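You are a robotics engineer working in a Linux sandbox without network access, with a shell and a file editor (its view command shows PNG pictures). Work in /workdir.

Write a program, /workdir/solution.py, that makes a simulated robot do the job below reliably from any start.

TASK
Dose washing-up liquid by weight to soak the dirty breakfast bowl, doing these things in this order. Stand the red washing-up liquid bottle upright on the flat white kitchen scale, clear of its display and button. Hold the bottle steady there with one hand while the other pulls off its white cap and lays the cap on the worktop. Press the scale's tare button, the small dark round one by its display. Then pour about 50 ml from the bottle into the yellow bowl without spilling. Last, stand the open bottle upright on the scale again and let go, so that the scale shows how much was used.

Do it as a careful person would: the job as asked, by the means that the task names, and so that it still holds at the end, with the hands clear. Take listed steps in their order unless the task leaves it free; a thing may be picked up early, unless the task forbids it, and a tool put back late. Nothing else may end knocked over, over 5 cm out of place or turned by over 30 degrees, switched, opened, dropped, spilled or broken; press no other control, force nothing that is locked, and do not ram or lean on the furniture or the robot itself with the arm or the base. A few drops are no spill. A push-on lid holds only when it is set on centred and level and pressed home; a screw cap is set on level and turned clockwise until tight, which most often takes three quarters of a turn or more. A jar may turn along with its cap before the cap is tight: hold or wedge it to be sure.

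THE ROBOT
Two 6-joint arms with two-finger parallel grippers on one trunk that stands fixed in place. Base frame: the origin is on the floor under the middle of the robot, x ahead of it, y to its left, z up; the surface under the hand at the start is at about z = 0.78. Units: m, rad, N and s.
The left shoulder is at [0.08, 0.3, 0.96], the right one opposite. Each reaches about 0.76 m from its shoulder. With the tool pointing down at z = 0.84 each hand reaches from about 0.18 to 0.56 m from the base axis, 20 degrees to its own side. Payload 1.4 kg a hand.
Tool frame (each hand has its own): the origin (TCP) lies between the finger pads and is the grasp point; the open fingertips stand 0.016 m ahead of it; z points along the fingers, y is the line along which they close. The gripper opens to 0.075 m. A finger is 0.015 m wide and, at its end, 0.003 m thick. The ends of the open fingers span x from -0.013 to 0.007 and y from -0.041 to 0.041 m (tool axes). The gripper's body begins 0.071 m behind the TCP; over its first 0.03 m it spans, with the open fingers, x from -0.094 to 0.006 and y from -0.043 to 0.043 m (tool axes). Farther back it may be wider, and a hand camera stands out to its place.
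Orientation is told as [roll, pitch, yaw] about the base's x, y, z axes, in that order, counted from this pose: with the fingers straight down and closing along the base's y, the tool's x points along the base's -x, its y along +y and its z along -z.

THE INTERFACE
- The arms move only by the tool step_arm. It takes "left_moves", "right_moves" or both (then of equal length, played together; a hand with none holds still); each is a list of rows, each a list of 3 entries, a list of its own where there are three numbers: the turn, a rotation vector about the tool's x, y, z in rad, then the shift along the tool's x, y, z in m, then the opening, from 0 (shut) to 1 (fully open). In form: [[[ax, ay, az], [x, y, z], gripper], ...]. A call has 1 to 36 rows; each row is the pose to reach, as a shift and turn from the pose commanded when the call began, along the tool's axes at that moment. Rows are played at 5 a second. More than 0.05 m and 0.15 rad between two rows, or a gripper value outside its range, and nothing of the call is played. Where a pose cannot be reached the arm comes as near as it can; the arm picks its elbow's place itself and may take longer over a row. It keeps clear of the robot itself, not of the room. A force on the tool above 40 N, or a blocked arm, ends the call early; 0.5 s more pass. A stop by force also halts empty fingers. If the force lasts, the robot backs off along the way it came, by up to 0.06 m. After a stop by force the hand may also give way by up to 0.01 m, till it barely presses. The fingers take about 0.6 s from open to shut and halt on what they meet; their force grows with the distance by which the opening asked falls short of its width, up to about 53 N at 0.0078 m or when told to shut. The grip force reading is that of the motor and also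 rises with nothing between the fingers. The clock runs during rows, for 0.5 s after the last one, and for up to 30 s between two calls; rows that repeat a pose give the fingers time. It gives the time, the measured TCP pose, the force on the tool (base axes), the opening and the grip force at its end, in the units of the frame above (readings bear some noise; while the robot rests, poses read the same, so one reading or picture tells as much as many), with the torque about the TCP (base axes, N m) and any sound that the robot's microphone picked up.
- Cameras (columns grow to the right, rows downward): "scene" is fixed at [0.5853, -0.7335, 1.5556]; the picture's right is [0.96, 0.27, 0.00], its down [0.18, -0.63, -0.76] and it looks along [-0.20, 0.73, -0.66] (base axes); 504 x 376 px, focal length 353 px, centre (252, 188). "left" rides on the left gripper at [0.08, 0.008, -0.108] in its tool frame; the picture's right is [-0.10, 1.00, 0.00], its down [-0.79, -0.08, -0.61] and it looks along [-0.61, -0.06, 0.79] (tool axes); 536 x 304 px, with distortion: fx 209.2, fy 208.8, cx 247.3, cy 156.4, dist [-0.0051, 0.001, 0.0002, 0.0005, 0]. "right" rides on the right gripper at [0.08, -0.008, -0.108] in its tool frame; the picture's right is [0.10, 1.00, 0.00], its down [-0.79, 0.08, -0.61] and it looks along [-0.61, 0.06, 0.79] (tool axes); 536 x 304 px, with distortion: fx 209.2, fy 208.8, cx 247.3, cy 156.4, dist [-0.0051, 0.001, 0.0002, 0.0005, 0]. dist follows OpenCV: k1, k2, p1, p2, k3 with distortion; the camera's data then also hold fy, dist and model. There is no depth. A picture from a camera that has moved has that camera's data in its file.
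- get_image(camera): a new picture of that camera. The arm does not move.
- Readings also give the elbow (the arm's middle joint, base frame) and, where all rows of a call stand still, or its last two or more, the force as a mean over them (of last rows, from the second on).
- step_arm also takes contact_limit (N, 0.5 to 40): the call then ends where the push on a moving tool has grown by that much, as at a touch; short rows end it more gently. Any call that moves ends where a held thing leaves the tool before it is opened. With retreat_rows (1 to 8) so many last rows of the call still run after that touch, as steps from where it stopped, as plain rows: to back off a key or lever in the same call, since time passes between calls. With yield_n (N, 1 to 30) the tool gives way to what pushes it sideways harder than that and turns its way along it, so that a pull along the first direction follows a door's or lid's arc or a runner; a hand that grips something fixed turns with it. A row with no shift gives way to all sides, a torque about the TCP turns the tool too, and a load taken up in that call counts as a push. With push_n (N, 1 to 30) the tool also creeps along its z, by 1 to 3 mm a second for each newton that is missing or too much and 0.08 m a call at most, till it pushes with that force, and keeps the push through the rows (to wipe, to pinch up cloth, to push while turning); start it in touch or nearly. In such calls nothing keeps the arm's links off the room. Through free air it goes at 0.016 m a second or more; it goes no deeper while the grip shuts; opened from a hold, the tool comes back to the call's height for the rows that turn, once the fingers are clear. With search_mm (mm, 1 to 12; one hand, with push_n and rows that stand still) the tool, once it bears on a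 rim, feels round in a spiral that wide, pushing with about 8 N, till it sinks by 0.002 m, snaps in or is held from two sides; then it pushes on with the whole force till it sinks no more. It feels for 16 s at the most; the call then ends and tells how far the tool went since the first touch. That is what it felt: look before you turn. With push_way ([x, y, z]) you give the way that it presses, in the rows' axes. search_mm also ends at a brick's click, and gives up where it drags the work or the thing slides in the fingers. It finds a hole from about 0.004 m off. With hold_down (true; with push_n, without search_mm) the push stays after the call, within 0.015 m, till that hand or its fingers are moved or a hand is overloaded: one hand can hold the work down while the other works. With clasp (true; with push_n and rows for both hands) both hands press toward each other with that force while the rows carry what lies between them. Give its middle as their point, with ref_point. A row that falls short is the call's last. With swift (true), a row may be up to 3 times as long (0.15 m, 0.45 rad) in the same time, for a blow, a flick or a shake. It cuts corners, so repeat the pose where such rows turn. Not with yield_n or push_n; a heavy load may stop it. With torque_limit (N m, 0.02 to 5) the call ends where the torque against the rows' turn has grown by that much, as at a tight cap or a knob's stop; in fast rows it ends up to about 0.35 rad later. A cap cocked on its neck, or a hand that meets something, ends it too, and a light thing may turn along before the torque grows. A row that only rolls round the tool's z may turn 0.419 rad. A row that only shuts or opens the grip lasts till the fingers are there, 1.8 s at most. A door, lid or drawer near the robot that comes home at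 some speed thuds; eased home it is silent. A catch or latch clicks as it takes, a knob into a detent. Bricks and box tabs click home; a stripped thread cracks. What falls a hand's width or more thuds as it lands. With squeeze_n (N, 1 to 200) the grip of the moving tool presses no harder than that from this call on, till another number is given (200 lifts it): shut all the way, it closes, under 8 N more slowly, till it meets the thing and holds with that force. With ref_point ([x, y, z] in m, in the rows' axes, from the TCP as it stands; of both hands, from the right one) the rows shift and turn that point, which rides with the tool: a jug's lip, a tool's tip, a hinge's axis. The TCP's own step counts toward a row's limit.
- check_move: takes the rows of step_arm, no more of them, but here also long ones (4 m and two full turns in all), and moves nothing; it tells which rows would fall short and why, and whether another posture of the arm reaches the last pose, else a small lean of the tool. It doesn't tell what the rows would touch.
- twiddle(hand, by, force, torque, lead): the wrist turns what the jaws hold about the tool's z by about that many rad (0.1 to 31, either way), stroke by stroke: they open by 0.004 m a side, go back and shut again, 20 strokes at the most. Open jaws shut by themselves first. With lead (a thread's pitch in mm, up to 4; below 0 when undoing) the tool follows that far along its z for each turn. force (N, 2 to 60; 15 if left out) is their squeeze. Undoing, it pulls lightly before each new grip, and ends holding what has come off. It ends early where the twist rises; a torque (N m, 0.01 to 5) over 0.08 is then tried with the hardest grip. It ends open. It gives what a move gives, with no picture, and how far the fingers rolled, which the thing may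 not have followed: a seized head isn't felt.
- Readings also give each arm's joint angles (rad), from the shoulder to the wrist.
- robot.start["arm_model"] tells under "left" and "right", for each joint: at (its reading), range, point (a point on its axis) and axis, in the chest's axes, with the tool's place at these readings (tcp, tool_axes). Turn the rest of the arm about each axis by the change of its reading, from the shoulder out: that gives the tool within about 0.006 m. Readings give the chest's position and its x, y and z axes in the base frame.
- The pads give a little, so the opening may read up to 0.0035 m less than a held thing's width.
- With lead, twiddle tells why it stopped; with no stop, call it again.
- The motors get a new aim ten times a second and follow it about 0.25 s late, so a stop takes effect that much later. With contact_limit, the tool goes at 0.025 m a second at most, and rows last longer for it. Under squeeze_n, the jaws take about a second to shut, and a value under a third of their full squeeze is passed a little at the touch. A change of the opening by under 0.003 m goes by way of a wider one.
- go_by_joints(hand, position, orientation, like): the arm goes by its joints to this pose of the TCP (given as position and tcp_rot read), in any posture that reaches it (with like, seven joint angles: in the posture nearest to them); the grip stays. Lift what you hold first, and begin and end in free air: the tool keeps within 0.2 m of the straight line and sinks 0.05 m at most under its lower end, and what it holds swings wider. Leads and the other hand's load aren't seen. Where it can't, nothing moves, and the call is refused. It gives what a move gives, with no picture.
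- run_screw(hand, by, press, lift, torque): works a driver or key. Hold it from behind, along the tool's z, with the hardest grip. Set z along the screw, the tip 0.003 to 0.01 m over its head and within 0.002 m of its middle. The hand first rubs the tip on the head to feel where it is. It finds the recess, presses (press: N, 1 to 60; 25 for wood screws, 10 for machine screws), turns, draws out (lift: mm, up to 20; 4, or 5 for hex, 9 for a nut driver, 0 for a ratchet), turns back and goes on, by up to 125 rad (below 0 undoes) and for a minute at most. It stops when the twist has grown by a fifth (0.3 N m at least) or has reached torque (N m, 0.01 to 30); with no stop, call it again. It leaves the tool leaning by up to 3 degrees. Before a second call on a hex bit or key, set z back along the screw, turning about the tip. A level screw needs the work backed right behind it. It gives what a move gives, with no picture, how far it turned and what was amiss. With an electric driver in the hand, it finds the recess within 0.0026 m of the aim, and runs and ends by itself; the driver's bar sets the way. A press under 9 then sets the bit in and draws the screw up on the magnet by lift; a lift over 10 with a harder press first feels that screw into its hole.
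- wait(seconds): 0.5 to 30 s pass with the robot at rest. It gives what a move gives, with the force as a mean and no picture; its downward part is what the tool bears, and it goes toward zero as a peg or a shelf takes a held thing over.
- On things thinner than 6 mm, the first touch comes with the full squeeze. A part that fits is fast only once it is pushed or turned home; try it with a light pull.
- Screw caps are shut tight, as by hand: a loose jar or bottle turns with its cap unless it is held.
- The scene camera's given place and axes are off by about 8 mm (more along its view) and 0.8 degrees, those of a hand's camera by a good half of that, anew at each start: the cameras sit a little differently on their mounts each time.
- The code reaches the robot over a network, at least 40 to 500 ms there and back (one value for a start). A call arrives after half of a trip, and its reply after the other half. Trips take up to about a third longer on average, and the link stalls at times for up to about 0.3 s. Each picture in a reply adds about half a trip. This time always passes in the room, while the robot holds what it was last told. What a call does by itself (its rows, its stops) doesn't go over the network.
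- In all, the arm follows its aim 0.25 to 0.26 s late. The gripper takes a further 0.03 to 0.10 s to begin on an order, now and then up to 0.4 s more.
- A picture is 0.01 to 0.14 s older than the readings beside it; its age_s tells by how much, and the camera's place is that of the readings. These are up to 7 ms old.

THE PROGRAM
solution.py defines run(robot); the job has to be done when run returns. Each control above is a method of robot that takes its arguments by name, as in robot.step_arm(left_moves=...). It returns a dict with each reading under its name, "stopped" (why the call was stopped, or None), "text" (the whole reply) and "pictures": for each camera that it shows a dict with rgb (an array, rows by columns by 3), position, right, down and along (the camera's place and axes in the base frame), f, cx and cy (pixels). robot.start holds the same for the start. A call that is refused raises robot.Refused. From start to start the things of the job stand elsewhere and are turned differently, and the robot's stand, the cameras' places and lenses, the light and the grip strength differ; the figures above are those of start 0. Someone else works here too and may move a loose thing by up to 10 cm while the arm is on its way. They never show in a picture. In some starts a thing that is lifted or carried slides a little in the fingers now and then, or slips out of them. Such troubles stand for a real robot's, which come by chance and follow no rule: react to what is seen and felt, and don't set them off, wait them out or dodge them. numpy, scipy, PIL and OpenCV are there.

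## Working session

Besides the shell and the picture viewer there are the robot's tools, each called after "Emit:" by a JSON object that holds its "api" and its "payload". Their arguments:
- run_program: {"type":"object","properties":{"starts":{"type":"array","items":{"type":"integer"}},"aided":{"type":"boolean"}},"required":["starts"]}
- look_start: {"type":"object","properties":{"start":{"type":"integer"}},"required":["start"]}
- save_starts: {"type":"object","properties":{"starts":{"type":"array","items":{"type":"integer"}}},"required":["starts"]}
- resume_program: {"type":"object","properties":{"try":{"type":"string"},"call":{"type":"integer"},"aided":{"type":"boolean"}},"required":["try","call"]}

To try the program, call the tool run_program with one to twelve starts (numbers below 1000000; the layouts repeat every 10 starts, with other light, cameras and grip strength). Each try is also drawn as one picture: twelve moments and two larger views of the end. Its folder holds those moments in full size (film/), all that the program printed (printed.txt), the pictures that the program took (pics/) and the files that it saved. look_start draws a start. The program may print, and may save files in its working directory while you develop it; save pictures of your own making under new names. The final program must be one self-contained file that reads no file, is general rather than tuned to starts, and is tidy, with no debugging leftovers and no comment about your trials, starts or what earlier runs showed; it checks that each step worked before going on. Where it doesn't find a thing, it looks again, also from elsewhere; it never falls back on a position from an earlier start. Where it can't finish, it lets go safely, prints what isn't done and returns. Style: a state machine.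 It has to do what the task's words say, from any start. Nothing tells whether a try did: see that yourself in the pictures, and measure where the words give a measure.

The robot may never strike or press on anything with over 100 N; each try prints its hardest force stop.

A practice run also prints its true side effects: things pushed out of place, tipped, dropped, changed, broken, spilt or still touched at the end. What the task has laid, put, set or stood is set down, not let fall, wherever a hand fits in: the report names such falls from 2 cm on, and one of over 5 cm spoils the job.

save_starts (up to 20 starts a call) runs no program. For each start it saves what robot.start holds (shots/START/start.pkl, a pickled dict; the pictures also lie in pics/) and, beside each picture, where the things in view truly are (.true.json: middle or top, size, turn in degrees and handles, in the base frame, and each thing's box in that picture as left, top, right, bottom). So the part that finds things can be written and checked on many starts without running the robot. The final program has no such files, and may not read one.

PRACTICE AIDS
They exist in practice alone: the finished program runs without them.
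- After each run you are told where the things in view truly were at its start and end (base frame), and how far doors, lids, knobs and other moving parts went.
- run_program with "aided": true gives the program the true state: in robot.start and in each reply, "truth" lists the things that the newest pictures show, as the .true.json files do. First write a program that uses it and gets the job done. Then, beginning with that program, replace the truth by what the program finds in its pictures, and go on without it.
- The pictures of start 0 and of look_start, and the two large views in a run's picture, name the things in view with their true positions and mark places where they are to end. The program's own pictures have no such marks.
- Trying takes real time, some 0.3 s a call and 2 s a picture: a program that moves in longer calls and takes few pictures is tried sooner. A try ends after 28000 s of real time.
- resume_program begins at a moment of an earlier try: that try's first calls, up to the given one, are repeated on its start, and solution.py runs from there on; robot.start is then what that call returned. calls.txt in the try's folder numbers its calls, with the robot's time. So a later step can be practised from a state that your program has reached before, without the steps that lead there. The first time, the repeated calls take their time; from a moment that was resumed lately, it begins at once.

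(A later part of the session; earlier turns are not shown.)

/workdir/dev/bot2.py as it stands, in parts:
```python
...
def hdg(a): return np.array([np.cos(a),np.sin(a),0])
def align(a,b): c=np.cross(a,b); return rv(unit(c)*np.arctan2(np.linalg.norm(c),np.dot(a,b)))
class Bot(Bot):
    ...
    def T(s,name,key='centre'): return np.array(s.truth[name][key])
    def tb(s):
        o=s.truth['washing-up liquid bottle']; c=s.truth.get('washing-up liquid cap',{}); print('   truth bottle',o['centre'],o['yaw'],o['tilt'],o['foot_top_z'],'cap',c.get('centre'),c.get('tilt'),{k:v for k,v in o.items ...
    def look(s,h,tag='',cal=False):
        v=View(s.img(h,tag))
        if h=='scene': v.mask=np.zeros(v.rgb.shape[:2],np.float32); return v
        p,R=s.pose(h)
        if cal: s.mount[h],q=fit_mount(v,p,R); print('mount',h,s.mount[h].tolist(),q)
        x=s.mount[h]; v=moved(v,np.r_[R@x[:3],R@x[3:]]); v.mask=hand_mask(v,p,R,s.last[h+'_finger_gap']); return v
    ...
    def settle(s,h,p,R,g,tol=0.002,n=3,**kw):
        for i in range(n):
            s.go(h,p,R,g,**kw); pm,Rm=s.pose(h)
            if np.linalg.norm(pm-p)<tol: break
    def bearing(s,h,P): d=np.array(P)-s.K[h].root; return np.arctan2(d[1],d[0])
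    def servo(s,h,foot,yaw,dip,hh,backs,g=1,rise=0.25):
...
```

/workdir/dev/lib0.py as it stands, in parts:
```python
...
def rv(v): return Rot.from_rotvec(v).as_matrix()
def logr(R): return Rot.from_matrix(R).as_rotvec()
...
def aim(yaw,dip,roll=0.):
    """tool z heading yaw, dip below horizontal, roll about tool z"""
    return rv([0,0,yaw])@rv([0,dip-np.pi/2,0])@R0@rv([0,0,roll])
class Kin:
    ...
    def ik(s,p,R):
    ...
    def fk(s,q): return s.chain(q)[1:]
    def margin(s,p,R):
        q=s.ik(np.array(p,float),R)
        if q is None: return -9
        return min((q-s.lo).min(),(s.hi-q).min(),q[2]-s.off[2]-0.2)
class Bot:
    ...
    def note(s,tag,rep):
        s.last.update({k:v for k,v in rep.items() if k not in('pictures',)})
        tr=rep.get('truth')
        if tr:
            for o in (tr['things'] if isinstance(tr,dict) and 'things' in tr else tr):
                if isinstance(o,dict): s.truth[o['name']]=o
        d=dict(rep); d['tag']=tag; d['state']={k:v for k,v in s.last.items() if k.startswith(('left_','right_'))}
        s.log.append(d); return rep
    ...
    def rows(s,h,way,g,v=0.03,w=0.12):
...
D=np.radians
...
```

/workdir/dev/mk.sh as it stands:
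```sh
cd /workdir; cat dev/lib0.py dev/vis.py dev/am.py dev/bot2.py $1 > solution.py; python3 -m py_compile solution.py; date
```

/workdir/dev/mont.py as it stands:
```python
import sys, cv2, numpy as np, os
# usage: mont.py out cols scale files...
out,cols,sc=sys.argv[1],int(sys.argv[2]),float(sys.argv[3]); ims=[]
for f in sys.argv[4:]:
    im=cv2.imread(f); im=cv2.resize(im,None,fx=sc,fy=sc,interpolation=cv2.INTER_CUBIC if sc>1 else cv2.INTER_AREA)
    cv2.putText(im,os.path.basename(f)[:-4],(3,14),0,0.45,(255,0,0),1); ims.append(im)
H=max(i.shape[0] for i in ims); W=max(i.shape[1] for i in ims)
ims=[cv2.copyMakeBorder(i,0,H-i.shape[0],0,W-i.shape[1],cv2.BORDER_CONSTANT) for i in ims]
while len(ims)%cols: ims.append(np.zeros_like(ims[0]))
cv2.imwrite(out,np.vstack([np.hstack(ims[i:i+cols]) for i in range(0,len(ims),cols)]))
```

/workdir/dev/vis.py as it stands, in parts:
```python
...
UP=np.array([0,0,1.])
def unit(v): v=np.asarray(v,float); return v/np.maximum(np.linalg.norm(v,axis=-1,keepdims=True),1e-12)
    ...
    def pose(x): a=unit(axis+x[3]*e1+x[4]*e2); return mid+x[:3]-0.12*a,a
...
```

View /workdir/runs/003_start4/film.png

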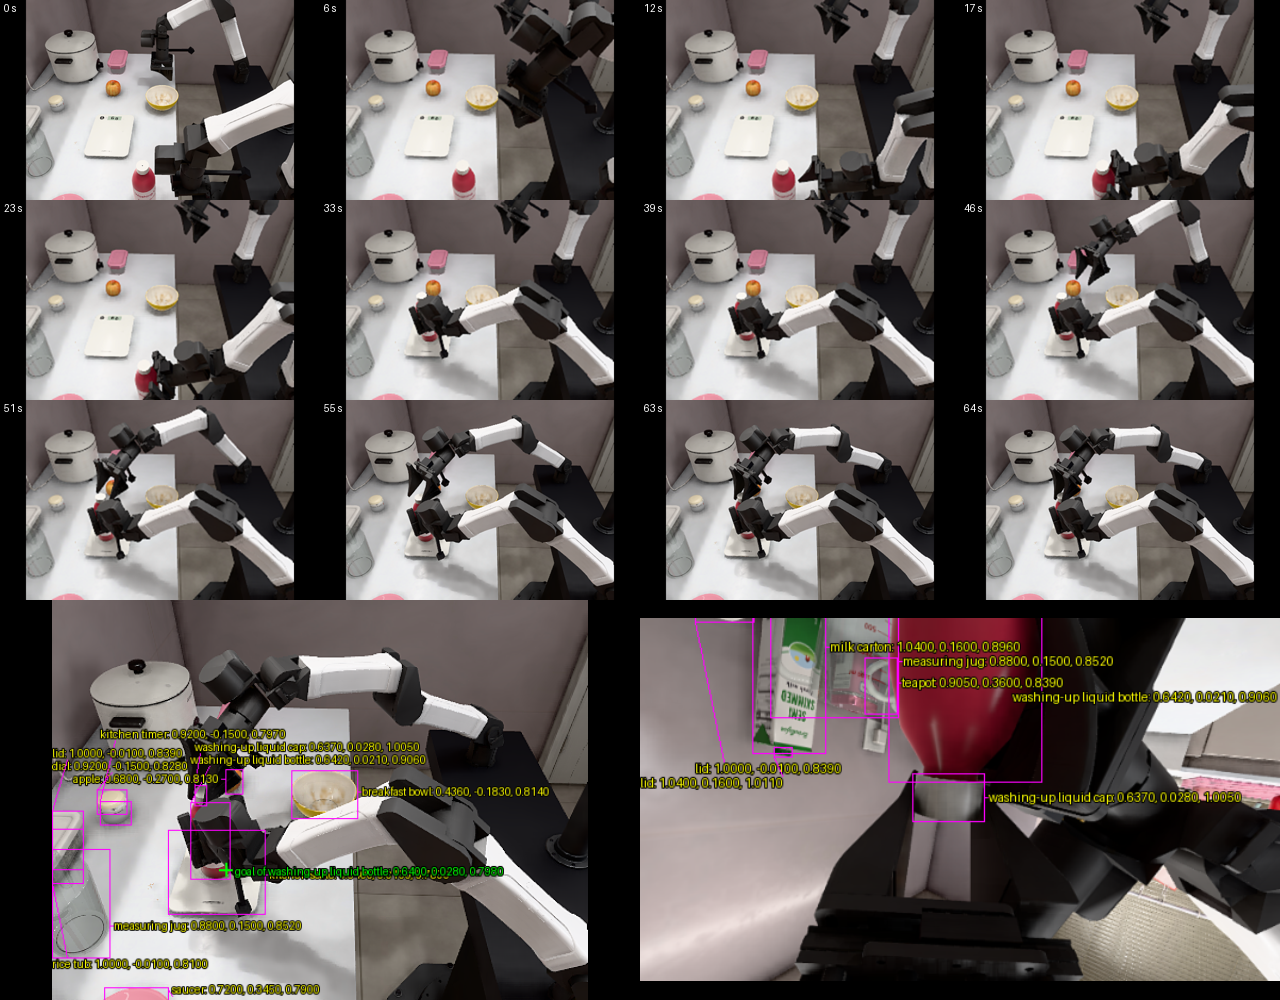

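```bash
cd /workdir && sed -n '62,70p' runs/003_start4/calls.txt | tr '\n' ';'
cat >> dev/bot2.py <<'E'
KP=np.array([80,80,80,30,10,10.])
def jac(K,q):
    p,R=K.fk(q); J=[]
    for i in range(6):
        p2,R2=K.fk(q+1e-5*np.eye(6)[i]); J.append(np.r_[p2-p,logr(R2@R.T)]/1e-5)
    return np.array(J).T
E
cat > dev/e3.py <<'E'
def main(b,robot):
    off={h:np.zeros(6) for h in b.K}
    def rep():
        r=b.note('w',robot.wait(seconds=1))
        for h in b.K:
            q=b.K[h].ik(*b.pose(h)); w=np.r_[r.get(h+'_mean force',r[h+'_contact_force']),r[h+'_wrist_torque']]
            print(' ',h[0],b.pose(h)[0],'dq',(q-q0[h]).round(3),'off',off[h].round(3),'F',w[:3],'tau',(jac(b.K[h],q).T@w).round(2))
    q0={h:b.K[h].ik(*b.pose(h)) for h in b.K}; rep()
    for i in range(9):
        mv={}
        for h,sg in(('left',-1),('right',1)):
            K=b.K[h]; dq=jac(K,q0[h]).T@[0,0,3*sg,0,0,0]/KP; p0,Ra=K.fk(q0[h]+off[h]); rows=[]
            for f in(.25,.5,.75,1):
                p,R=K.fk(q0[h]+off[h]+f*dq); rows.append([logr(Ra.T@R).tolist(),(Ra.T@(p-p0)).tolist(),0])
            off[h]=off[h]+dq; mv[h+'_moves']=rows
        r=b.note('pull',robot.step_arm(**mv)); print('pull',3*(i+1),[l for l in r['text'].split('\n') if not l.startswith(('left_','right_','chest','time')) and 'allow' not in l]); rep(); b.tb()
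        if b.pose('right')[0][2]-b.pose('left')[0][2]>0.15: break
    b.look('scene'); b.look('right'); b.tb()
E
sh dev/mk.sh dev/e3.py
```

```text
62 54.4 s step_arm;63 54.6 s get_image;64 54.9 s get_image;65 55.1 s get_image;66 56.2 s step_arm;67 56.3 s get_image;68 57.2 s step_arm;69 58.1 s step_arm;70 59.0 s step_arm;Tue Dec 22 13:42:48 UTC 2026
```

Emit:
{"api": "resume_program", "payload": {"try": "runs/003_start4", "call": 67, "aided": true}}

```text
start 4: the program ran to its end; ended at 72 s after 11 calls; force stops 0; side effects: washing up liquid is still touched; washing up liquid/cap is still touched; picture: runs/004_start4/film.png
truly, at the start (base frame, m): washing-up liquid bottle middle [0.476, 0.284, 0.885], turned -67.0 degrees; kitchen scale pan top [0.64, 0.028, 0.798], turned 0.0 degrees; kitchen scale tare button middle [0.695, -0.076, 0.799], slid to -0.0 (shut 0.0, open 0.002); breakfast bowl middle [0.436, -0.183, 0.814], turned 100.0 degrees; washing-up liquid cap middle [0.476, 0.284, 0.985], turned -67.0 degrees; apple middle [0.68, -0.27, 0.813], turned -90.0 degrees; lid middle [0.695, -0.51, 0.839], turned -90.0 degrees; food box middle [0.695, -0.51, 0.81], turned -90.0 degrees; top pan unit pan drawer middle [0.679, -0.42, 0.668], slid to 0.0 (shut 0.0, open 0.595); kitchen scale middle [0.64, 0.01, 0.789], turned 0.0 degrees; rice cooker heat dial middle [0.783, -0.45, 0.832], turned to 210.0 degrees (shut 210.0, open 0.0); tea bag middle [0.72, 0.345, 0.791]; saucer middle [0.72, 0.345, 0.79], turned -90.0 degrees
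truly, at the end (base frame, m): washing-up liquid bottle middle [0.651, 0.02, 0.905], turned -120.0 degrees; kitchen scale pan top [0.64, 0.028, 0.798], turned 0.0 degrees; kitchen scale tare button middle [0.695, -0.076, 0.799], slid to -0.0 (shut 0.0, open 0.002); breakfast bowl middle [0.436, -0.183, 0.814], turned 100.0 degrees; washing-up liquid cap middle [0.635, 0.054, 1.072], turned -115.0 degrees; kitchen scale middle [0.64, 0.01, 0.789], turned 0.0 degrees; measuring jug middle [0.88, 0.15, 0.852], turned -60.0 degrees; apple middle [0.68, -0.27, 0.813], turned -90.0 degrees; dial middle [0.92, -0.15, 0.828], turned to 0.0 degrees (shut 0.0, open 355.0); kitchen timer middle [0.92, -0.15, 0.797], turned -90.0 degrees; saucer middle [0.72, 0.345, 0.79], turned -90.0 degrees; lid middle [1.0, -0.01, 0.839], turned -90.0 degrees; rice tub middle [1.0, -0.01, 0.81], turned -90.0 degrees; milk carton middle [1.04, 0.16, 0.896], turned -90.0 degrees; lid middle [1.04, 0.16, 1.011], turned -90.0 degrees; teapot lid middle [0.907, 0.357, 0.909], turned -65.0 degrees
truly, parts that move: kitchen scale tare button slides from 0 (shut) to 2 (open) mm: -0 at the start, -0 to -0 on the way, -0 at the end; top pan unit pan drawer slides from 0 (shut) to 595 (open) mm: 0 at the start, 0 to 0 on the way, 0 at the end; rice cooker heat dial turns from 210 (shut) to 0 (open) degrees: 210 at the start, 210 to 210 on the way, 210 at the end; top cutlery unit drawer slides from 0 (shut) to 595 (open) mm: 0 at the start, 0 to 0 on the way, 0 at the end; dial turns from 0 (shut) to 355 (open) degrees: 0 at the start, 0 to 0 on the way, 0 at the end
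ime_s', 'chest position', 'chest axes', 'taken', 'truth', 'pictures', 'arm_model']
  l [0.6533 0.0261 0.8933] dq [0. 0. 0. 0. 0. 0.] off [0. 0. 0. 0. 0. 0.] F [-1.05  2.59  3.28] tau [ 1.31 -1.74 -0.76 -0.21  0.09 -0.22]
  r [0.6459 0.0466 1.0097] dq [-0.     0.001 -0.001  0.001  0.001 -0.001] off [0. 0. 0. 0. 0. 0.] F [-5.22 -4.71 -0.01] tau [-1.05 -0.45  0.53  0.82 -0.07  0.02]
pull 3 []
  l [0.6533 0.0259 0.8924] dq [ 0.     0.002  0.003 -0.009 -0.    -0.005] off [ 0.     0.024  0.016  0.019  0.008 -0.001] F [-2.78  3.27  6.49] tau [ 1.17 -3.45 -1.5  -0.43 -0.2  -0.36]
  r [0.6466 0.0469 1.0107] dq [-0.     0.008 -0.02   0.011  0.001 -0.002] off [ 0.    -0.025 -0.016 -0.019  0.007 -0.001] F [ 0.18 -2.65 -1.23] tau [-1.6   0.6   0.47  0.21 -0.39 -0.21]
   truth bottle [0.649, 0.03, 0.905] -119.0 5 [0.797, 1.013] cap [0.643, 0.036, 1.005] 5 {}
pull 6 []
  l [0.6532 0.0248 0.8915] dq [-0.     0.006  0.012 -0.034 -0.004 -0.01 ] off [ 0.     0.047  0.031  0.038  0.017 -0.003] F [-3.72  3.16  8.9 ] tau [ 0.82 -4.88 -2.29 -0.8  -0.39 -0.36]
  r [0.6459 0.0459 1.0121] dq [-0.001  0.007 -0.026  0.024  0.003 -0.011] off [ 0.    -0.049 -0.033 -0.038  0.015 -0.002] F [-0.49 -2.66 -4.29] tau [-1.41  2.34  1.62  0.63 -0.44 -0.28]
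   truth bottle [0.649, 0.029, 0.905] -120.0 5 [0.797, 1.013] cap [0.642, 0.035, 1.005] 5 {}
pull 9 []
  l [0.6539 0.0222 0.8909] dq [-0.003  0.014  0.015 -0.064 -0.007 -0.017] off [ 0.     0.071  0.047  0.058  0.025 -0.004] F [-2.05  2.54 10.86] tau [ 0.9  -6.21 -3.48 -1.37 -0.32 -0.33]
  r [0.6461 0.0433 1.0132] dq [-0.003  0.012 -0.048  0.05  -0.002 -0.023] off [ 0.    -0.074 -0.049 -0.057  0.022 -0.004] F [ 0.46 -2.32 -7.43] tau [-1.57  4.38  2.81  1.01 -0.64 -0.35]
   truth bottle [0.65, 0.026, 0.905] -120.0 6 [0.797, 1.014] cap [0.642, 0.032, 1.005] 6 {}
pull 12 ['heard: pop', 'stops so far: 1', 'stopped in row 4 (left hand): the arm was blocked; the commanded pose is now the measured one']
  l [0.6562 0.0165 0.8941] dq [-0.009  0.026  0.012 -0.112 -0.014 -0.016] off [ 0.     0.094  0.063  0.077  0.034 -0.005] F [-0.74  0.4   0.63] tau [-0.03 -0.32 -0.05 -0.01 -0.12 -0.02]
  r [0.6398 0.0614 1.0791] dq [ 0.011 -0.039 -0.088 -0.02   0.055  0.003] off [ 0.    -0.099 -0.066 -0.076  0.03  -0.005] F [0.71 0.33 0.08] tau [-0.09  0.08 -0.03 -0.07 -0.06  0.02]
   truth bottle [0.651, 0.02, 0.905] -120.0 5 [0.797, 1.013] cap [0.635, 0.054, 1.072] 12 {}
   truth bottle [0.651, 0.02, 0.905] -120.0 5 [0.797, 1.013] cap [0.635, 0.054, 1.072] 12 {}
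```

```bash
cd /workdir
cat > dev/bot3.py <<'E'
KP=np.array([80,80,80,10,10,10.])
class Bot(Bot):
    def __init__(s,robot):
        super().__init__(robot); s.cmd={h:s.pose(h) for h in s.K}; s.g={h:1 for h in s.K}; s.ncall=0
    def note(s,tag,rep):
        s.ncall=getattr(s,'ncall',0)+1; rep=super().note(tag,rep)
        if hasattr(s,'cmd'): s.log[-1].update(cmd=dict(s.cmd),g=dict(s.g),mount=dict(s.mount),n=s.ncall,known=dict(s.truth))
        return rep
    def restore(s,run,n):
        d=[d for d in pickle.load(open(f'/workdir/runs/{run}/log.pkl','rb')) if d.get('n')==n][0]
        s.cmd,s.g,s.mount,s.ncall=d['cmd'],d['g'],d['mount'],n; s.truth={**d['known'],**s.truth}; s.last={**d['state'],**s.last}
    def play(s,ways,**kw):
        mv={}
        for h,way in ways.items():
            p0,Ra=s.cmd[h]; mv[h+'_moves']=[[logr(Ra.T@R).tolist(),(Ra.T@(p-p0)).tolist(),s.g[h]] for p,R in way]; s.cmd[h]=way[-1]
        rep=s.r.step_arm(**mv,**kw); s.last.update({k:v for k,v in rep.items() if k.startswith(('left_','right_'))})
        if rep['stopped']:
            for h in ways: s.cmd[h]=s.pose(h)
        s.note('play',rep)
        for l in rep['text'].split('\n'):
            if not l.startswith(('left_','right_','chest','time')) and 'allow' not in l: print('    !!',l)
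        return rep
    def show(s,h,p=None,R=None,rep=None):
        pm,Rm=s.pose(h); q=s.K[h].ik(pm,Rm); qc=s.K[h].ik(*s.cmd[h]); f=lambda a,n=1:' '.join(f'{x:.{n}f}' for x in a)
        print(f"#{s.ncall} t={s.last['time_s']:.1f} {h[0]} [{f(pm,4)}]",'' if p is None else f"err [{f((pm-p)*1e3)}] {np.degrees(np.linalg.norm(logr(Rm@R.T))):.1f}d",'off [',f((qc-q)*1e3,0) if q is not None and qc is not None else None,'] F [',f(s.last[h+'_contact_force']),'] gap',s.last[h+'_finger_gap'])
    def lerp(s,a,b,v,w):
        d=logr(a[1].T@b[1]); n=int(max(1,np.ceil(np.linalg.norm(b[0]-a[0])/v),np.ceil(np.linalg.norm(d)/w)))
        return [(a[0]+(b[0]-a[0])*i/n,a[1]@rv(d*i/n)) for i in range(1,n+1)]
    def run(s,h,way,**kw):
        for i in range(0,len(way),36): rep=s.play({h:way[i:i+36]},**kw)
        return rep
    def go(s,h,p,R,g=None,v=0.03,w=0.12,**kw):
        if g is not None: s.g[h]=g
        pm,Rm=s.pose(h); pc,Rc=s.cmd[h]; p=np.array(p,float)
        rep=s.run(h,s.lerp(s.cmd[h],(pc+p-pm,Rc@Rm.T@R),v,w),**kw); s.show(h,p,R); return rep
    def jway(s,h,q1,v=0.04,w=0.13):
        K=s.K[h]; q0=K.ik(*s.cmd[h]); n=1
        while True:
            way=[K.fk(q0+(q1-q0)*i/n) for i in range(n+1)]
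            if all(np.linalg.norm(b[0]-a[0])<v and np.linalg.norm(logr(a[1].T@b[1]))<w for a,b in zip(way,way[1:])): return way[1:]
            n+=1
    def jgo(s,h,p,R,g=None,v=0.04,w=0.13,F=0,**kw):
        if g is not None: s.g[h]=g
        K=s.K[h]; p=np.array(p,float); m=K.margin(p,R)
        if m<0.02: print('LOW MARGIN',h,p,m)
        q=K.ik(p,R); rep=s.run(h,s.jway(h,q+jac(K,q)[2]*F/KP,v,w),**kw); s.show(h,p,R); return rep
    def grip(s,h,g,n=1,**kw):
        p,R=s.pose(h); s.g[h]=g; rep=s.play({h:[s.cmd[h]]*n},**kw); s.show(h,p,R); return rep
    def shift(s,h,d,v=0.03,**kw):
        p,R=s.pose(h); rep=s.run(h,s.lerp(s.cmd[h],(s.cmd[h][0]+d,s.cmd[h][1]),v,1),**kw); s.show(h,p+d,R); return rep
    def wait(s,h,t):
        r=s.note('wait',s.r.wait(seconds=t)); s.show(h); print('    mean',r.get(h+'_mean force'))
    def tb(s):
        o=s.truth['washing-up liquid bottle']; c=s.truth.get('washing-up liquid cap',{}); print('   T',o['centre'],o['tilt'],o['foot_top_z'][0],'cap',c.get('centre'),c.get('tilt'))
E
cat > dev/e4.py <<'E'
def main(b,robot):
    for h in ('left','right'): b.shift(h,0.09*UP)
    b.jgo('left',[0.33,0.22,1.13],aim(D(-17),D(60)),1); b.look('left','survey',True)
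    b.jgo('right',[0.33,-0.20,1.13],aim(D(22),D(60)),1); b.look('right','survey',True); b.look('scene')
    B=b.T('washing-up liquid bottle'); S=b.T('kitchen scale pan','top'); foot=B-[0,0,0.105]
    yaw=b.bearing('left',B); dip=D(20); hh=0.09
    b.jgo('left',foot+[0,0,0.2]-0.11*hdg(yaw),aim(yaw,dip),1)
    foot,axis=b.servo('left',foot,yaw,dip,hh,[0.09,0.045])
    axis=unit(axis-hdg(yaw)*(axis@hdg(yaw))); R=align(UP,axis)@aim(yaw,dip); p=foot+hh*axis
    b.settle('left',p,R,1); b.grip('left',0); b.tb(); p,R=b.pose('left')
    b.shift('left',0.07*UP,v=0.015); b.tb(); b.wait('left',1); b.wait('left',2); b.tb()
    R2=rv([0,0,D(-55)-yaw])@R; p2=np.array([S[0],S[1],p[2]+0.018])
    b.settle('left',p2+[0,0,0.02],R2,0,tol=0.003,v=0.025); b.tb(); b.wait('left',1)
    for i in range(9):
        z=b.pose('left')[0][2]; b.shift('left',-0.006*UP); b.tb()
        if i>1 and z-b.pose('left')[0][2]<0.002: break
    b.grip('left',1); b.wait('left',1); b.tb()
    foot=b.T('washing-up liquid bottle')-[0,0,0.105]; yaw=D(-60); dip=D(11); hh=0.095
    b.shift('left',-0.05*hdg(D(-55))+0.005*UP)
    foot,axis=b.servo('left',foot,yaw,dip,hh,[0.07,0.045]); b.look('right','weight'); b.look('scene')
    axis=unit(axis-hdg(yaw)*(axis@hdg(yaw))); R=align(UP,axis)@aim(yaw,dip); p=foot+hh*axis
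    b.settle('left',p,R,1); b.grip('left',0); b.tb(); hold=b.pose('left'); holdcmd=b.cmd['left']
    b.jgo('left',*hold,F=-2)
    foot=b.T('washing-up liquid bottle')-[0,0,0.105]; yaw=D(50); dip=D(18)
    b.jgo('right',foot+[0,0,0.21]-0.13*hdg(yaw),aim(yaw,dip),0.72)
    foot,axis=b.servo('right',foot,yaw,dip,0.207,[0.11,0.04],g=0.72,rise=0)
    axis=unit(axis-hdg(yaw)*(axis@hdg(yaw))); R=align(UP,axis)@aim(yaw,dip); p=foot+0.207*axis
    b.settle('right',p,R,0.72); b.look('right','atcap'); b.grip('right',0); b.tb(); cap=b.pose('right')
    ql=b.K['left'].ik(*hold); qr=b.K['right'].ik(*cap)
    for F in (5,7,8,9,10,11,12,13,14):
        wl=b.jway('left',ql-jac(b.K['left'],ql)[2]*min(F-3,7)/KP,0.015); wr=b.jway('right',qr+jac(b.K['right'],qr)[2]*F/KP,0.015)
        n=max(len(wl),len(wr)); r=b.play({'left':wl+wl[-1:]*(n-len(wl)),'right':wr+wr[-1:]*(n-len(wr))}); print('F',F); b.show('left',*hold); b.show('right',*cap); b.tb()
        if 'pop' in r['text']: break
    b.jgo('left',*hold,F=-1.5,v=0.015); b.jgo('right',cap[0]+0.05*UP-0.03*hdg(yaw),cap[1]); b.look('right','capoff')
    b.shift('right',-0.09*hdg(yaw)); b.look('right','capoff'); b.look('scene')
    P=S+[-0.16,-0.03,0]; P[2]=0.796; yaw=b.bearing('right',P); R=aim(yaw,D(55))
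    b.jgo('right',P+0.14*UP,R); b.look('right','spot'); b.settle('right',P+0.02*UP,R,0,tol=0.003); b.tb()
    for i in range(9):
        z=b.pose('right')[0][2]; b.shift('right',-0.006*UP); b.tb()
        if i>1 and z-b.pose('right')[0][2]<0.002: break
    b.grip('right',0.7); b.tb(); b.shift('right',0.12*UP); b.look('right','laid'); b.tb()
    b.jgo('left',*hold); b.grip('left',1); b.shift('left',-0.10*hdg(D(-60))+0.02*UP); b.look('left','open'); b.look('scene'); b.tb()
E
sed -i 's#dev/bot2.py#dev/bot2.py dev/bot3.py#' dev/mk.sh; sh dev/mk.sh dev/e4.py
```

```text
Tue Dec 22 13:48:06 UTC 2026
```

Emit:
{"api": "run_program", "payload": {"starts": [14], "aided": true}}

```text
start 14: the program ran to its end; ended at 77 s after 75 calls; force stops 0; side effects: none; picture: runs/005_start14/film.png
truly, at the start (base frame, m): washing-up liquid bottle middle [0.476, 0.284, 0.885], turned -67.0 degrees; kitchen scale pan top [0.64, 0.028, 0.798], turned 0.0 degrees; kitchen scale tare button middle [0.695, -0.076, 0.799], slid to -0.0 (shut 0.0, open 0.002); breakfast bowl middle [0.436, -0.183, 0.814], turned 100.0 degrees; washing-up liquid cap middle [0.476, 0.284, 0.985], turned -67.0 degrees; apple middle [0.68, -0.27, 0.813], turned -90.0 degrees; lid middle [0.695, -0.51, 0.839], turned -90.0 degrees; food box middle [0.695, -0.51, 0.81], turned -90.0 degrees; top pan unit pan drawer middle [0.679, -0.42, 0.668], slid to 0.0 (shut 0.0, open 0.595); kitchen scale middle [0.64, 0.01, 0.789], turned 0.0 degrees; rice cooker heat dial middle [0.783, -0.45, 0.832], turned to 210.0 degrees (shut 210.0, open 0.0); tea bag middle [0.72, 0.345, 0.791]; saucer middle [0.72, 0.345, 0.79], turned -90.0 degrees
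truly, at the end (base frame, m): washing-up liquid bottle middle [0.637, 0.033, 0.903], turned -113.0 degrees; kitchen scale pan top [0.64, 0.028, 0.798], turned 0.0 degrees; kitchen scale tare button middle [0.695, -0.076, 0.799], slid to -0.0 (shut 0.0, open 0.002); breakfast bowl middle [0.436, -0.183, 0.814], turned 100.0 degrees; washing-up liquid cap middle [0.474, -0.01, 0.789], turned -129.0 degrees; kitchen scale middle [0.64, 0.01, 0.789], turned 0.0 degrees; tea bag middle [0.72, 0.345, 0.791]; saucer middle [0.72, 0.345, 0.79], turned -90.0 degrees; measuring jug middle [0.88, 0.15, 0.852], turned -60.0 degrees; apple middle [0.68, -0.27, 0.813], turned -90.0 degrees; teapot lid middle [0.907, 0.357, 0.909], turned -65.0 degrees; teapot middle [0.905, 0.36, 0.839], turned -65.0 degrees; plastic cup middle [0.69, 0.53, 0.83], turned -90.0 degrees; dial middle [0.92, -0.15, 0.828], turned to 0.0 degrees (shut 0.0, open 355.0); lid middle [1.0, -0.01, 0.839], turned -90.0 degrees; kitchen timer middle [0.92, -0.15, 0.797], turned -90.0 degrees
truly, parts that move: kitchen scale tare button slides from 0 (shut) to 2 (open) mm: -0 at the start, -0 to -0 on the way, -0 at the end; top pan unit pan drawer slides from 0 (shut) to 595 (open) mm: 0 at the start, 0 to 0 on the way, 0 at the end; rice cooker heat dial turns from 210 (shut) to 0 (open) degrees: 210 at the start, 210 to 210 on the way, 210 at the end; syrup pump slides from 0 (shut) to 14 (open) mm: -0 at the start, -0 to -0 on the way, -0 at the end; dial turns from 0 (shut) to 355 (open) degrees: 0 at the start, 0 to 0 on the way, 0 at the end; crockery cupboard door turns from 0 (shut) to 90 (open) degrees: 0 at the start, 0 to 0 on the way, 0 at the end
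38 -132 14 -1 ] F [ -4.4 -2.7 -5.1 ] gap 0.0329
   T [0.638, 0.031, 0.903] 0 0.798 cap [0.638, 0.031, 1.003] 0
    !! heard: pop
F 8
#54 t=58.0 l [0.6434 0.0295 0.8900] err [1.4 1.4 -1.2] 0.9d off [ -1 37 28 87 2 5 ] F [ 1.1 0.6 4.0 ] gap 0.0639
#54 t=58.0 r [0.6490 0.0372 1.0715] err [12.3 6.5 63.7] 11.1d off [ 2 -38 1 -39 4 0 ] F [ 2.9 1.6 -0.4 ] gap 0.0329
   T [0.64, 0.032, 0.903] 0 0.798 cap [0.65, 0.038, 1.066] 11
#55 t=59.3 l [0.6437 0.0298 0.8916] err [1.7 1.7 0.4] 0.5d off [ -2 11 9 28 -3 2 ] F [ 2.5 -0.1 -0.6 ] gap 0.0639
#56 t=60.6 r [0.6203 0.0105 1.0494] err [2.9 2.8 -8.4] 0.4d off [ -3 -22 10 6 2 -1 ] F [ -2.1 0.0 -2.0 ] gap 0.0329
#58 t=62.2 r [0.5614 -0.0598 1.0528] err [-1.0 -1.4 3.4] 0.6d off [ -2 -16 14 -12 4 -4 ] F [ 7.5 3.4 2.7 ] gap 0.0329
#61 t=64.5 r [0.4792 -0.0037 0.9376] err [-0.8 -1.7 1.6] 0.2d off [ 3 10 -11 4 -4 3 ] F [ -2.2 -2.3 -1.1 ] gap 0.0329
#63 t=66.3 r [0.4824 0.0011 0.8224] err [2.4 3.1 6.4] 0.5d off [ 2 13 8 -11 -7 1 ] F [ 0.3 -0.4 2.4 ] gap 0.0329
#64 t=67.1 r [0.4797 -0.0014 0.8153] err [-0.3 0.6 -0.7] 0.2d off [ -0 11 9 -12 -5 2 ] F [ -1.4 -1.4 1.6 ] gap 0.0329
   T [0.639, 0.032, 0.903] 0 0.798 cap [0.482, -0.003, 0.808] 37
#65 t=68.0 r [0.4791 -0.0013 0.8095] err [-0.6 0.1 0.2] 0.3d off [ -1 11 14 -21 -4 1 ] F [ -3.5 -2.5 2.1 ] gap 0.0329
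   T [0.639, 0.032, 0.903] 0 0.798 cap [0.481, -0.004, 0.803] 37
#66 t=68.8 r [0.4795 -0.0016 0.8044] err [0.4 -0.3 0.9] 0.1d off [ -0 13 12 -20 -6 2 ] F [ 0.5 -0.3 2.8 ] gap 0.0329
   T [0.639, 0.032, 0.903] 0 0.798 cap [0.481, -0.004, 0.797] 37
#67 t=69.7 r [0.4797 -0.0014 0.8041] err [0.2 0.2 5.7] 0.1d off [ -0 25 16 -34 -5 2 ] F [ -0.4 -1.3 4.3 ] gap 0.0323
   T [0.639, 0.032, 0.903] 0 0.798 cap [0.482, -0.004, 0.797] 37
#68 t=71.1 r [0.4803 -0.0015 0.8047] err [0.6 -0.1 0.6] 0.1d off [ 1 25 20 -39 -7 2 ] F [ 0.2 0.4 0.9 ] gap 0.0526
   T [0.639, 0.032, 0.903] 0 0.798 cap [0.474, -0.01, 0.789] 0
#69 t=72.6 r [0.4763 -0.0058 0.8997] err [-4.0 -4.3 -25.0] 1.6d off [ 3 -14 -11 3 -7 5 ] F [ -0.1 -0.4 -2.3 ] gap 0.0526
   T [0.639, 0.032, 0.903] 0 0.798 cap [0.474, -0.01, 0.789] 0
#71 t=73.6 l [0.6435 0.0297 0.8918] err [1.5 1.6 0.6] 0.3d off [ -3 -0 3 -1 -2 0 ] F [ 0.2 0.3 0.3 ] gap 0.0639
#72 t=74.7 l [0.6435 0.0297 0.8918] err [0.0 0.0 0.0] 0.1d off [ -3 -1 4 -3 0 -1 ] F [ 0.5 -0.4 0.3 ] gap 0.0752
#73 t=76.1 l [0.5921 0.1149 0.9044] err [-1.4 -1.4 -7.4] 1.1d off [ 0 -13 3 -5 -5 4 ] F [ 5.0 -1.3 -1.5 ] gap 0.0752
   T [0.637, 0.033, 0.903] 0 0.798 cap [0.474, -0.01, 0.789] 0
```

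```bash
cd /workdir; sed 's/ cap \[.*//; s/  */ /g' runs/005_start14/printed.txt | head -88 | tail -80 | cut -c1-150; P=runs/005_start14/pics; ls $P/*.png | xargs -n1 basename | tr '\n' ' '; python3 dev/mont.py dev/a.png 3 1 $(ls $P/*.png | grep -v scene | tail -n +3 | sed -n '1p;2p;6p;7p;9p;10p;12p;14p;15p')
```

```text
#9 t=10.3 l [0.3867 0.2873 0.8806] err [0.6 -0.2 -1.9] 0.2d off [ 4 6 11 -16 -4 -1 ] F [ -0.2 -0.8 4.1 ] gap 0.0751
 fit [0.4781 0.2923 0.7753] [-2.9532 -4.2933] 72 88 in tool [-0.0148 0.0015 0.0869]
 T [0.476, 0.284, 0.885] 0 0.78
#11 t=11.8 l [0.4235 0.2884 0.8598] err [-5.0 1.0 -4.2] 0.7d off [ -1 0 -8 -0 0 6 ] F [ -2.6 1.5 3.5 ] gap 0.0751
#12 t=12.6 l [0.4294 0.2881 0.8637] err [0.9 0.7 -0.3] 0.2d off [ -4 -8 -7 10 2 5 ] F [ 0.0 0.0 -2.5 ] gap 0.0751
 fit [0.4754 0.2899 0.7779] [-0.768 -4.3817] 63 88 in tool [-0.0172 -0.0031 0.0417]
 T [0.476, 0.284, 0.885] 0 0.78
#14 t=13.9 l [0.4760 0.2836 0.8726] err [0.9 0.6 4.9] 0.8d off [ -5 9 -8 8 2 -1 ] F [ -4.1 1.8 3.0 ] gap 0.0751
#15 t=14.7 l [0.4751 0.2832 0.8663] err [-0.0 0.2 -1.4] 0.3d off [ -5 6 -6 3 3 -4 ] F [ -2.3 0.3 -2.4 ] gap 0.0751
#16 t=16.3 l [0.4755 0.2833 0.8662] err [0.4 0.1 -0.1] 0.1d off [ -4 5 -5 4 1 -3 ] F [ -2.4 0.7 1.0 ] gap 0.0647
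 T [0.476, 0.284, 0.885] 0 0.78
#17 t=17.9 l [0.4656 0.2833 0.9106] err [-9.9 0.0 -25.6] 4.8d off [ -4 -28 -16 -35 3 -4 ] F [ 0.0 1.1 -5.7 ] gap 0.0647
 T [0.468, 0.283, 0.928] 5 0.82
#18 t=19.5 l [0.4657 0.2833 0.9108] off [ -4 -28 -16 -36 3 -4 ] F [ -0.4 0.6 -5.7 ] gap 0.0647
 mean [-0.01, 0.88, -5.16]
#19 t=22.2 l [0.4659 0.2832 0.9110] off [ -3 -28 -15 -36 3 -4 ] F [ -0.2 2.2 -4.3 ] gap 0.0647
 mean [0.01, 0.91, -5.1]
 T [0.468, 0.283, 0.929] 5 0.82
#20 t=25.4 l [0.6434 0.0342 0.9080] err [3.4 6.2 3.8] 1.8d off [ -5 -2 -29 -33 -15 1 ] F [ -12.4 4.0 -0.5 ] gap 0.0647
#21 t=26.3 l [0.6404 0.0299 0.9041] err [0.4 1.9 -0.1] 0.1d off [ -9 -2 -29 -37 -12 -1 ] F [ -10.9 2.6 -2.1 ] gap 0.0647
 T [0.636, 0.033, 0.92] 0 0.815
#22 t=27.9 l [0.6401 0.0294 0.9040] off [ -8 -2 -28 -37 -11 -2 ] F [ -8.0 2.4 -1.5 ] gap 0.0647
 mean [-6.85, 2.54, -1.74]
#23 t=28.7 l [0.6394 0.0289 0.8971] err [-0.7 -0.5 -0.9] 0.6d off [ -7 -5 -18 -56 -9 -3 ] F [ -5.5 2.5 -1.1 ] gap 0.0647
 T [0.635, 0.032, 0.913] 1 0.807
#24 t=29.6 l [0.6400 0.0279 0.8925] err [0.6 -1.0 1.4] 0.0d off [ -6 -7 -10 -62 -10 -3 ] F [ -2.6 0.2 0.5 ] gap 0.0647
 T [0.636, 0.031, 0.909] 1 0.803
#25 t=30.4 l [0.6408 0.0273 0.8875] err [0.8 -0.6 1.0] 0.2d off [ -5 -8 -4 -63 -10 -3 ] F [ -3.0 0.6 -1.1 ] gap 0.0647
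 T [0.637, 0.03, 0.903] 1 0.798
#26 t=31.2 l [0.6426 0.0264 0.8873] err [1.8 -0.9 5.8] 0.8d off [ -5 -3 -1 -56 -10 -2 ] F [ 0.4 -0.3 0.3 ] gap 0.0647
 T [0.638, 0.03, 0.903] 0 0.798
#27 t=32.3 l [0.6463 0.0244 0.8942] err [3.7 -2.0 6.9] 2.2d off [ -6 -4 -0 -19 -2 -2 ] F [ -2.6 -0.2 -0.1 ] gap 0.0752
#28 t=33.9 l [0.6463 0.0242 0.8944] off [ -5 -4 1 -21 -3 -3 ] F [ 0.0 0.0 -0.3 ] gap 0.0752
 mean [-0.07, 0.4, -0.5]
 T [0.638, 0.03, 0.903] 0 0.798
#29 t=35.0 l [0.6186 0.0602 0.8986] err [1.0 -5.0 -0.8] 0.4d off [ 2 -15 12 -14 -5 3 ] F [ 7.1 -1.6 -2.4 ] gap 0.0752
#30 t=36.0 l [0.6033 0.0915 0.9023] err [0.3 0.9 1.8] 0.8d off [ 0 -11 5 -5 -3 -7 ] F [ 7.6 -1.0 -2.4 ] gap 0.0752
 fit [0.6486 0.0369 0.7993] [-4.4173 -2.2532] 78 85 in tool [-0.0046 0.0038 0.0699]
 T [0.637, 0.03, 0.903] 0 0.798
#32 t=37.3 l [0.6167 0.0741 0.9054] err [-2.1 2.0 10.4] 0.7d off [ -4 16 -10 -1 4 6 ] F [ -5.4 0.1 1.9 ] gap 0.0752
#33 t=38.1 l [0.6199 0.0726 0.8944] err [1.1 0.5 -0.6] 0.2d off [ -5 13 -5 -7 4 -0 ] F [ -4.6 1.1 2.3 ] gap 0.0752
 fit [0.6484 0.0327 0.7976] [-4.607 -1.7269] 84 87 in tool [-0.0072 -0.0035 0.047 ]
 T [0.637, 0.03, 0.903] 0 0.798
#37 t=39.8 l [0.6419 0.0288 0.8954] err [0.5 0.1 3.1] 0.8d off [ -5 17 -11 8 6 -3 ] F [ -7.6 1.7 2.5 ] gap 0.0752
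#38 t=40.7 l [0.6425 0.0283 0.8926] err [1.1 -0.4 0.3] 0.2d off [ -6 13 -3 6 9 -2 ] F [ -3.7 2.4 -1.3 ] gap 0.0752
#39 t=42.3 l [0.6420 0.0281 0.8912] err [-0.5 -0.2 -1.4] 0.3d off [ -5 13 -2 -2 8 -6 ] F [ -5.2 1.2 0.4 ] gap 0.0639
 T [0.638, 0.031, 0.903] 0 0.798
#40 t=43.1 l [0.6422 0.0288 0.8909] err [0.2 0.7 -0.3] 0.2d off [ -1 15 13 31 7 -3 ] F [ -0.3 -0.5 2.7 ] gap 0.0639
#41 t=46.0 r [0.5521 -0.0667 1.0132] err [-2.3 1.9 5.2] 0.4d off [ -6 14 -3 -2 8 -7 ] F [ 0.6 1.5 3.3 ] gap 0.0541
#42 t=47.1 r [0.5660 -0.0584 0.9980] err [-1.3 -5.1 -7.0] 0.7d off [ 5 13 -23 6 -3 -4 ] F [ -5.4 -2.6 0.0 ] gap 0.0541
#43 t=47.9 r [0.5689 -0.0516 1.0074] err [1.6 1.7 2.4] 0.6d off [ 1 11 -15 7 0 -0 ] F [ -2.6 -0.8 -0.9 ] gap 0.0541
 fit [0.646 0.043 0.8006] [-2.5304 -3.6768] 42 51 in tool [-0.0318 0.0001 0.1011]
 T [0.638, 0.031, 0.903] 0 0.798
#45 t=49.8 r [0.6106 -0.0016 1.0074] err [-0.6 -0.8 3.5] 0.2d off [ 2 18 -15 -1 -2 3 ] F [ -8.0 -3.8 -0.8 ] gap 0.0541
#46 t=50.6 r [0.6117 -0.0008 1.0025] err [0.5 0.0 -1.4] 0.4d off [ 3 13 -6 -12 -6 5 ] F [ -4.5 -3.2 0.4 ] gap 0.0541
 fit [0.6334 0.0329 0.8015] [1.9277 0.3112] 37 43 in tool [-0.0165 0.0004 0.0424]
 T [0.638, 0.031, 0.903] 0 0.798
#48 t=51.9 r [0.6378 0.0312 1.0113] err [0.9 1.2 2.9] 0.9d off [ 2 15 -14 10 -6 -0 ] F [ -9.6 -4.5 -1.6 ] gap 0.0541
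#49 t=52.7 r [0.6373 0.0303 1.0080] err [0.4 0.3 -0.4] 0.3d off [ 3 12 -12 12 -7 -6 ] F [ -7.1 -2.8 -1.4 ] gap 0.0541
#51 t=54.5 r [0.6367 0.0307 1.0078] err [-0.6 0.4 -0.2] 0.2d off [ 1 12 -9 5 -6 -4 ] F [ -8.6 -3.5 0.4 ] gap 0.0329
 T [0.638, 0.031, 0.903] 0 0.798
F 5
#52 t=56.1 l [0.6421 0.0285 0.8911] err [0.1 0.4 -0.1] 0.2d off [ -1 14 13 32 9 0 ] F [ -2.0 1.2 2.1 ] gap 0.0639
#52 t=56.1 r [0.6373 0.0305 1.0104] err [0.6 -0.2 2.6] 0.3d off [ 1 -39 -23 -100 9 1 ] F [ -4.3 -2.3 -3.8 ] gap 0.0329
 T [0.638, 0.031, 0.903] 0 0.798
F 7
#53 t=57.2 l [0.6420 0.0287 0.8907] err [0.0 0.6 -0.5] 0.4d off [ -1 30 22 70 12 1 ] F [ 1.1 -0.3 3.8 ] gap 0.0639
#53 t=57.2 r [0.6374 0.0310 1.0115] err [0.7 0.3 3.7] 0.6d off [ 0 -53 -38 -132 14 -1 ] F [ -4.4 -2.7 -5.1 ] gap 0.0329
 T [0.638, 0.031, 0.903] 0 0.798
 !! heard: pop
F 8
#54 t=58.0 l [0.6434 0.0295 0.8900] err [1.4 1.4 -1.2] 0.9d off [ -1 37 28 87 2 5 ] F [ 1.1 0.6 4.0 ] gap 0.0639
#54 t=58.0 r [0.6490 0.0372 1.0715] err [12.3 6.5 63.7] 11.1d off [ 2 -38 1 -39 4 0 ] F [ 2.9 1.6 -0.4 ] gap 0.0329
 T [0.64, 0.032, 0.903] 0 0.798
#55 t=59.3 l [0.6437 0.0298 0.8916] err [1.7 1.7 0.4] 0.5d off [ -2 11 9 28 -3 2 ] F [ 2.5 -0.1 -0.6 ] gap 0.0639
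#56 t=60.6 r [0.6203 0.0105 1.0494] err [2.9 2.8 -8.4] 0.4d off [ -3 -22 10 6 2 -1 ] F [ -2.1 0.0 -2.0 ] gap 0.0329
#58 t=62.2 r [0.5614 -0.0598 1.0528] err [-1.0 -1.4 3.4] 0.6d off [ -2 -16 14 -12 4 -4 ] F [ 7.5 3.4 2.7 ] gap 0.0329
#61 t=64.5 r [0.4792 -0.0037 0.9376] err [-0.8 -1.7 1.6] 0.2d off [ 3 10 -11 4 -4 3 ] F [ -2.2 -2.3 -1.1 ] gap 0.0329
#63 t=66.3 r [0.4824 0.0011 0.8224] err [2.4 3.1 6.4] 0.5d off [ 2 13 8 -11 -7 1 ] F [ 0.3 -0.4 2.4 ] gap 0.0329
#64 t=67.1 r [0.4797 -0.0014 0.8153] err [-0.3 0.6 -0.7] 0.2d off [ -0 11 9 -12 -5 2 ] F [ -1.4 -1.4 1.6 ] gap 0.0329
000_left.png 000_right.png 000_scene.png 004_left.png 007_right.png 008_scene.png 011_left.png 015_left.png 036_left.png 040_left.png 041_right.png 042_scene.png 051_right.png 054_right.png 058_right.png 066_right.png 069_right.png 070_scene.png 072_right.png 081_right.png 086_left.png 087_scene.png 
```

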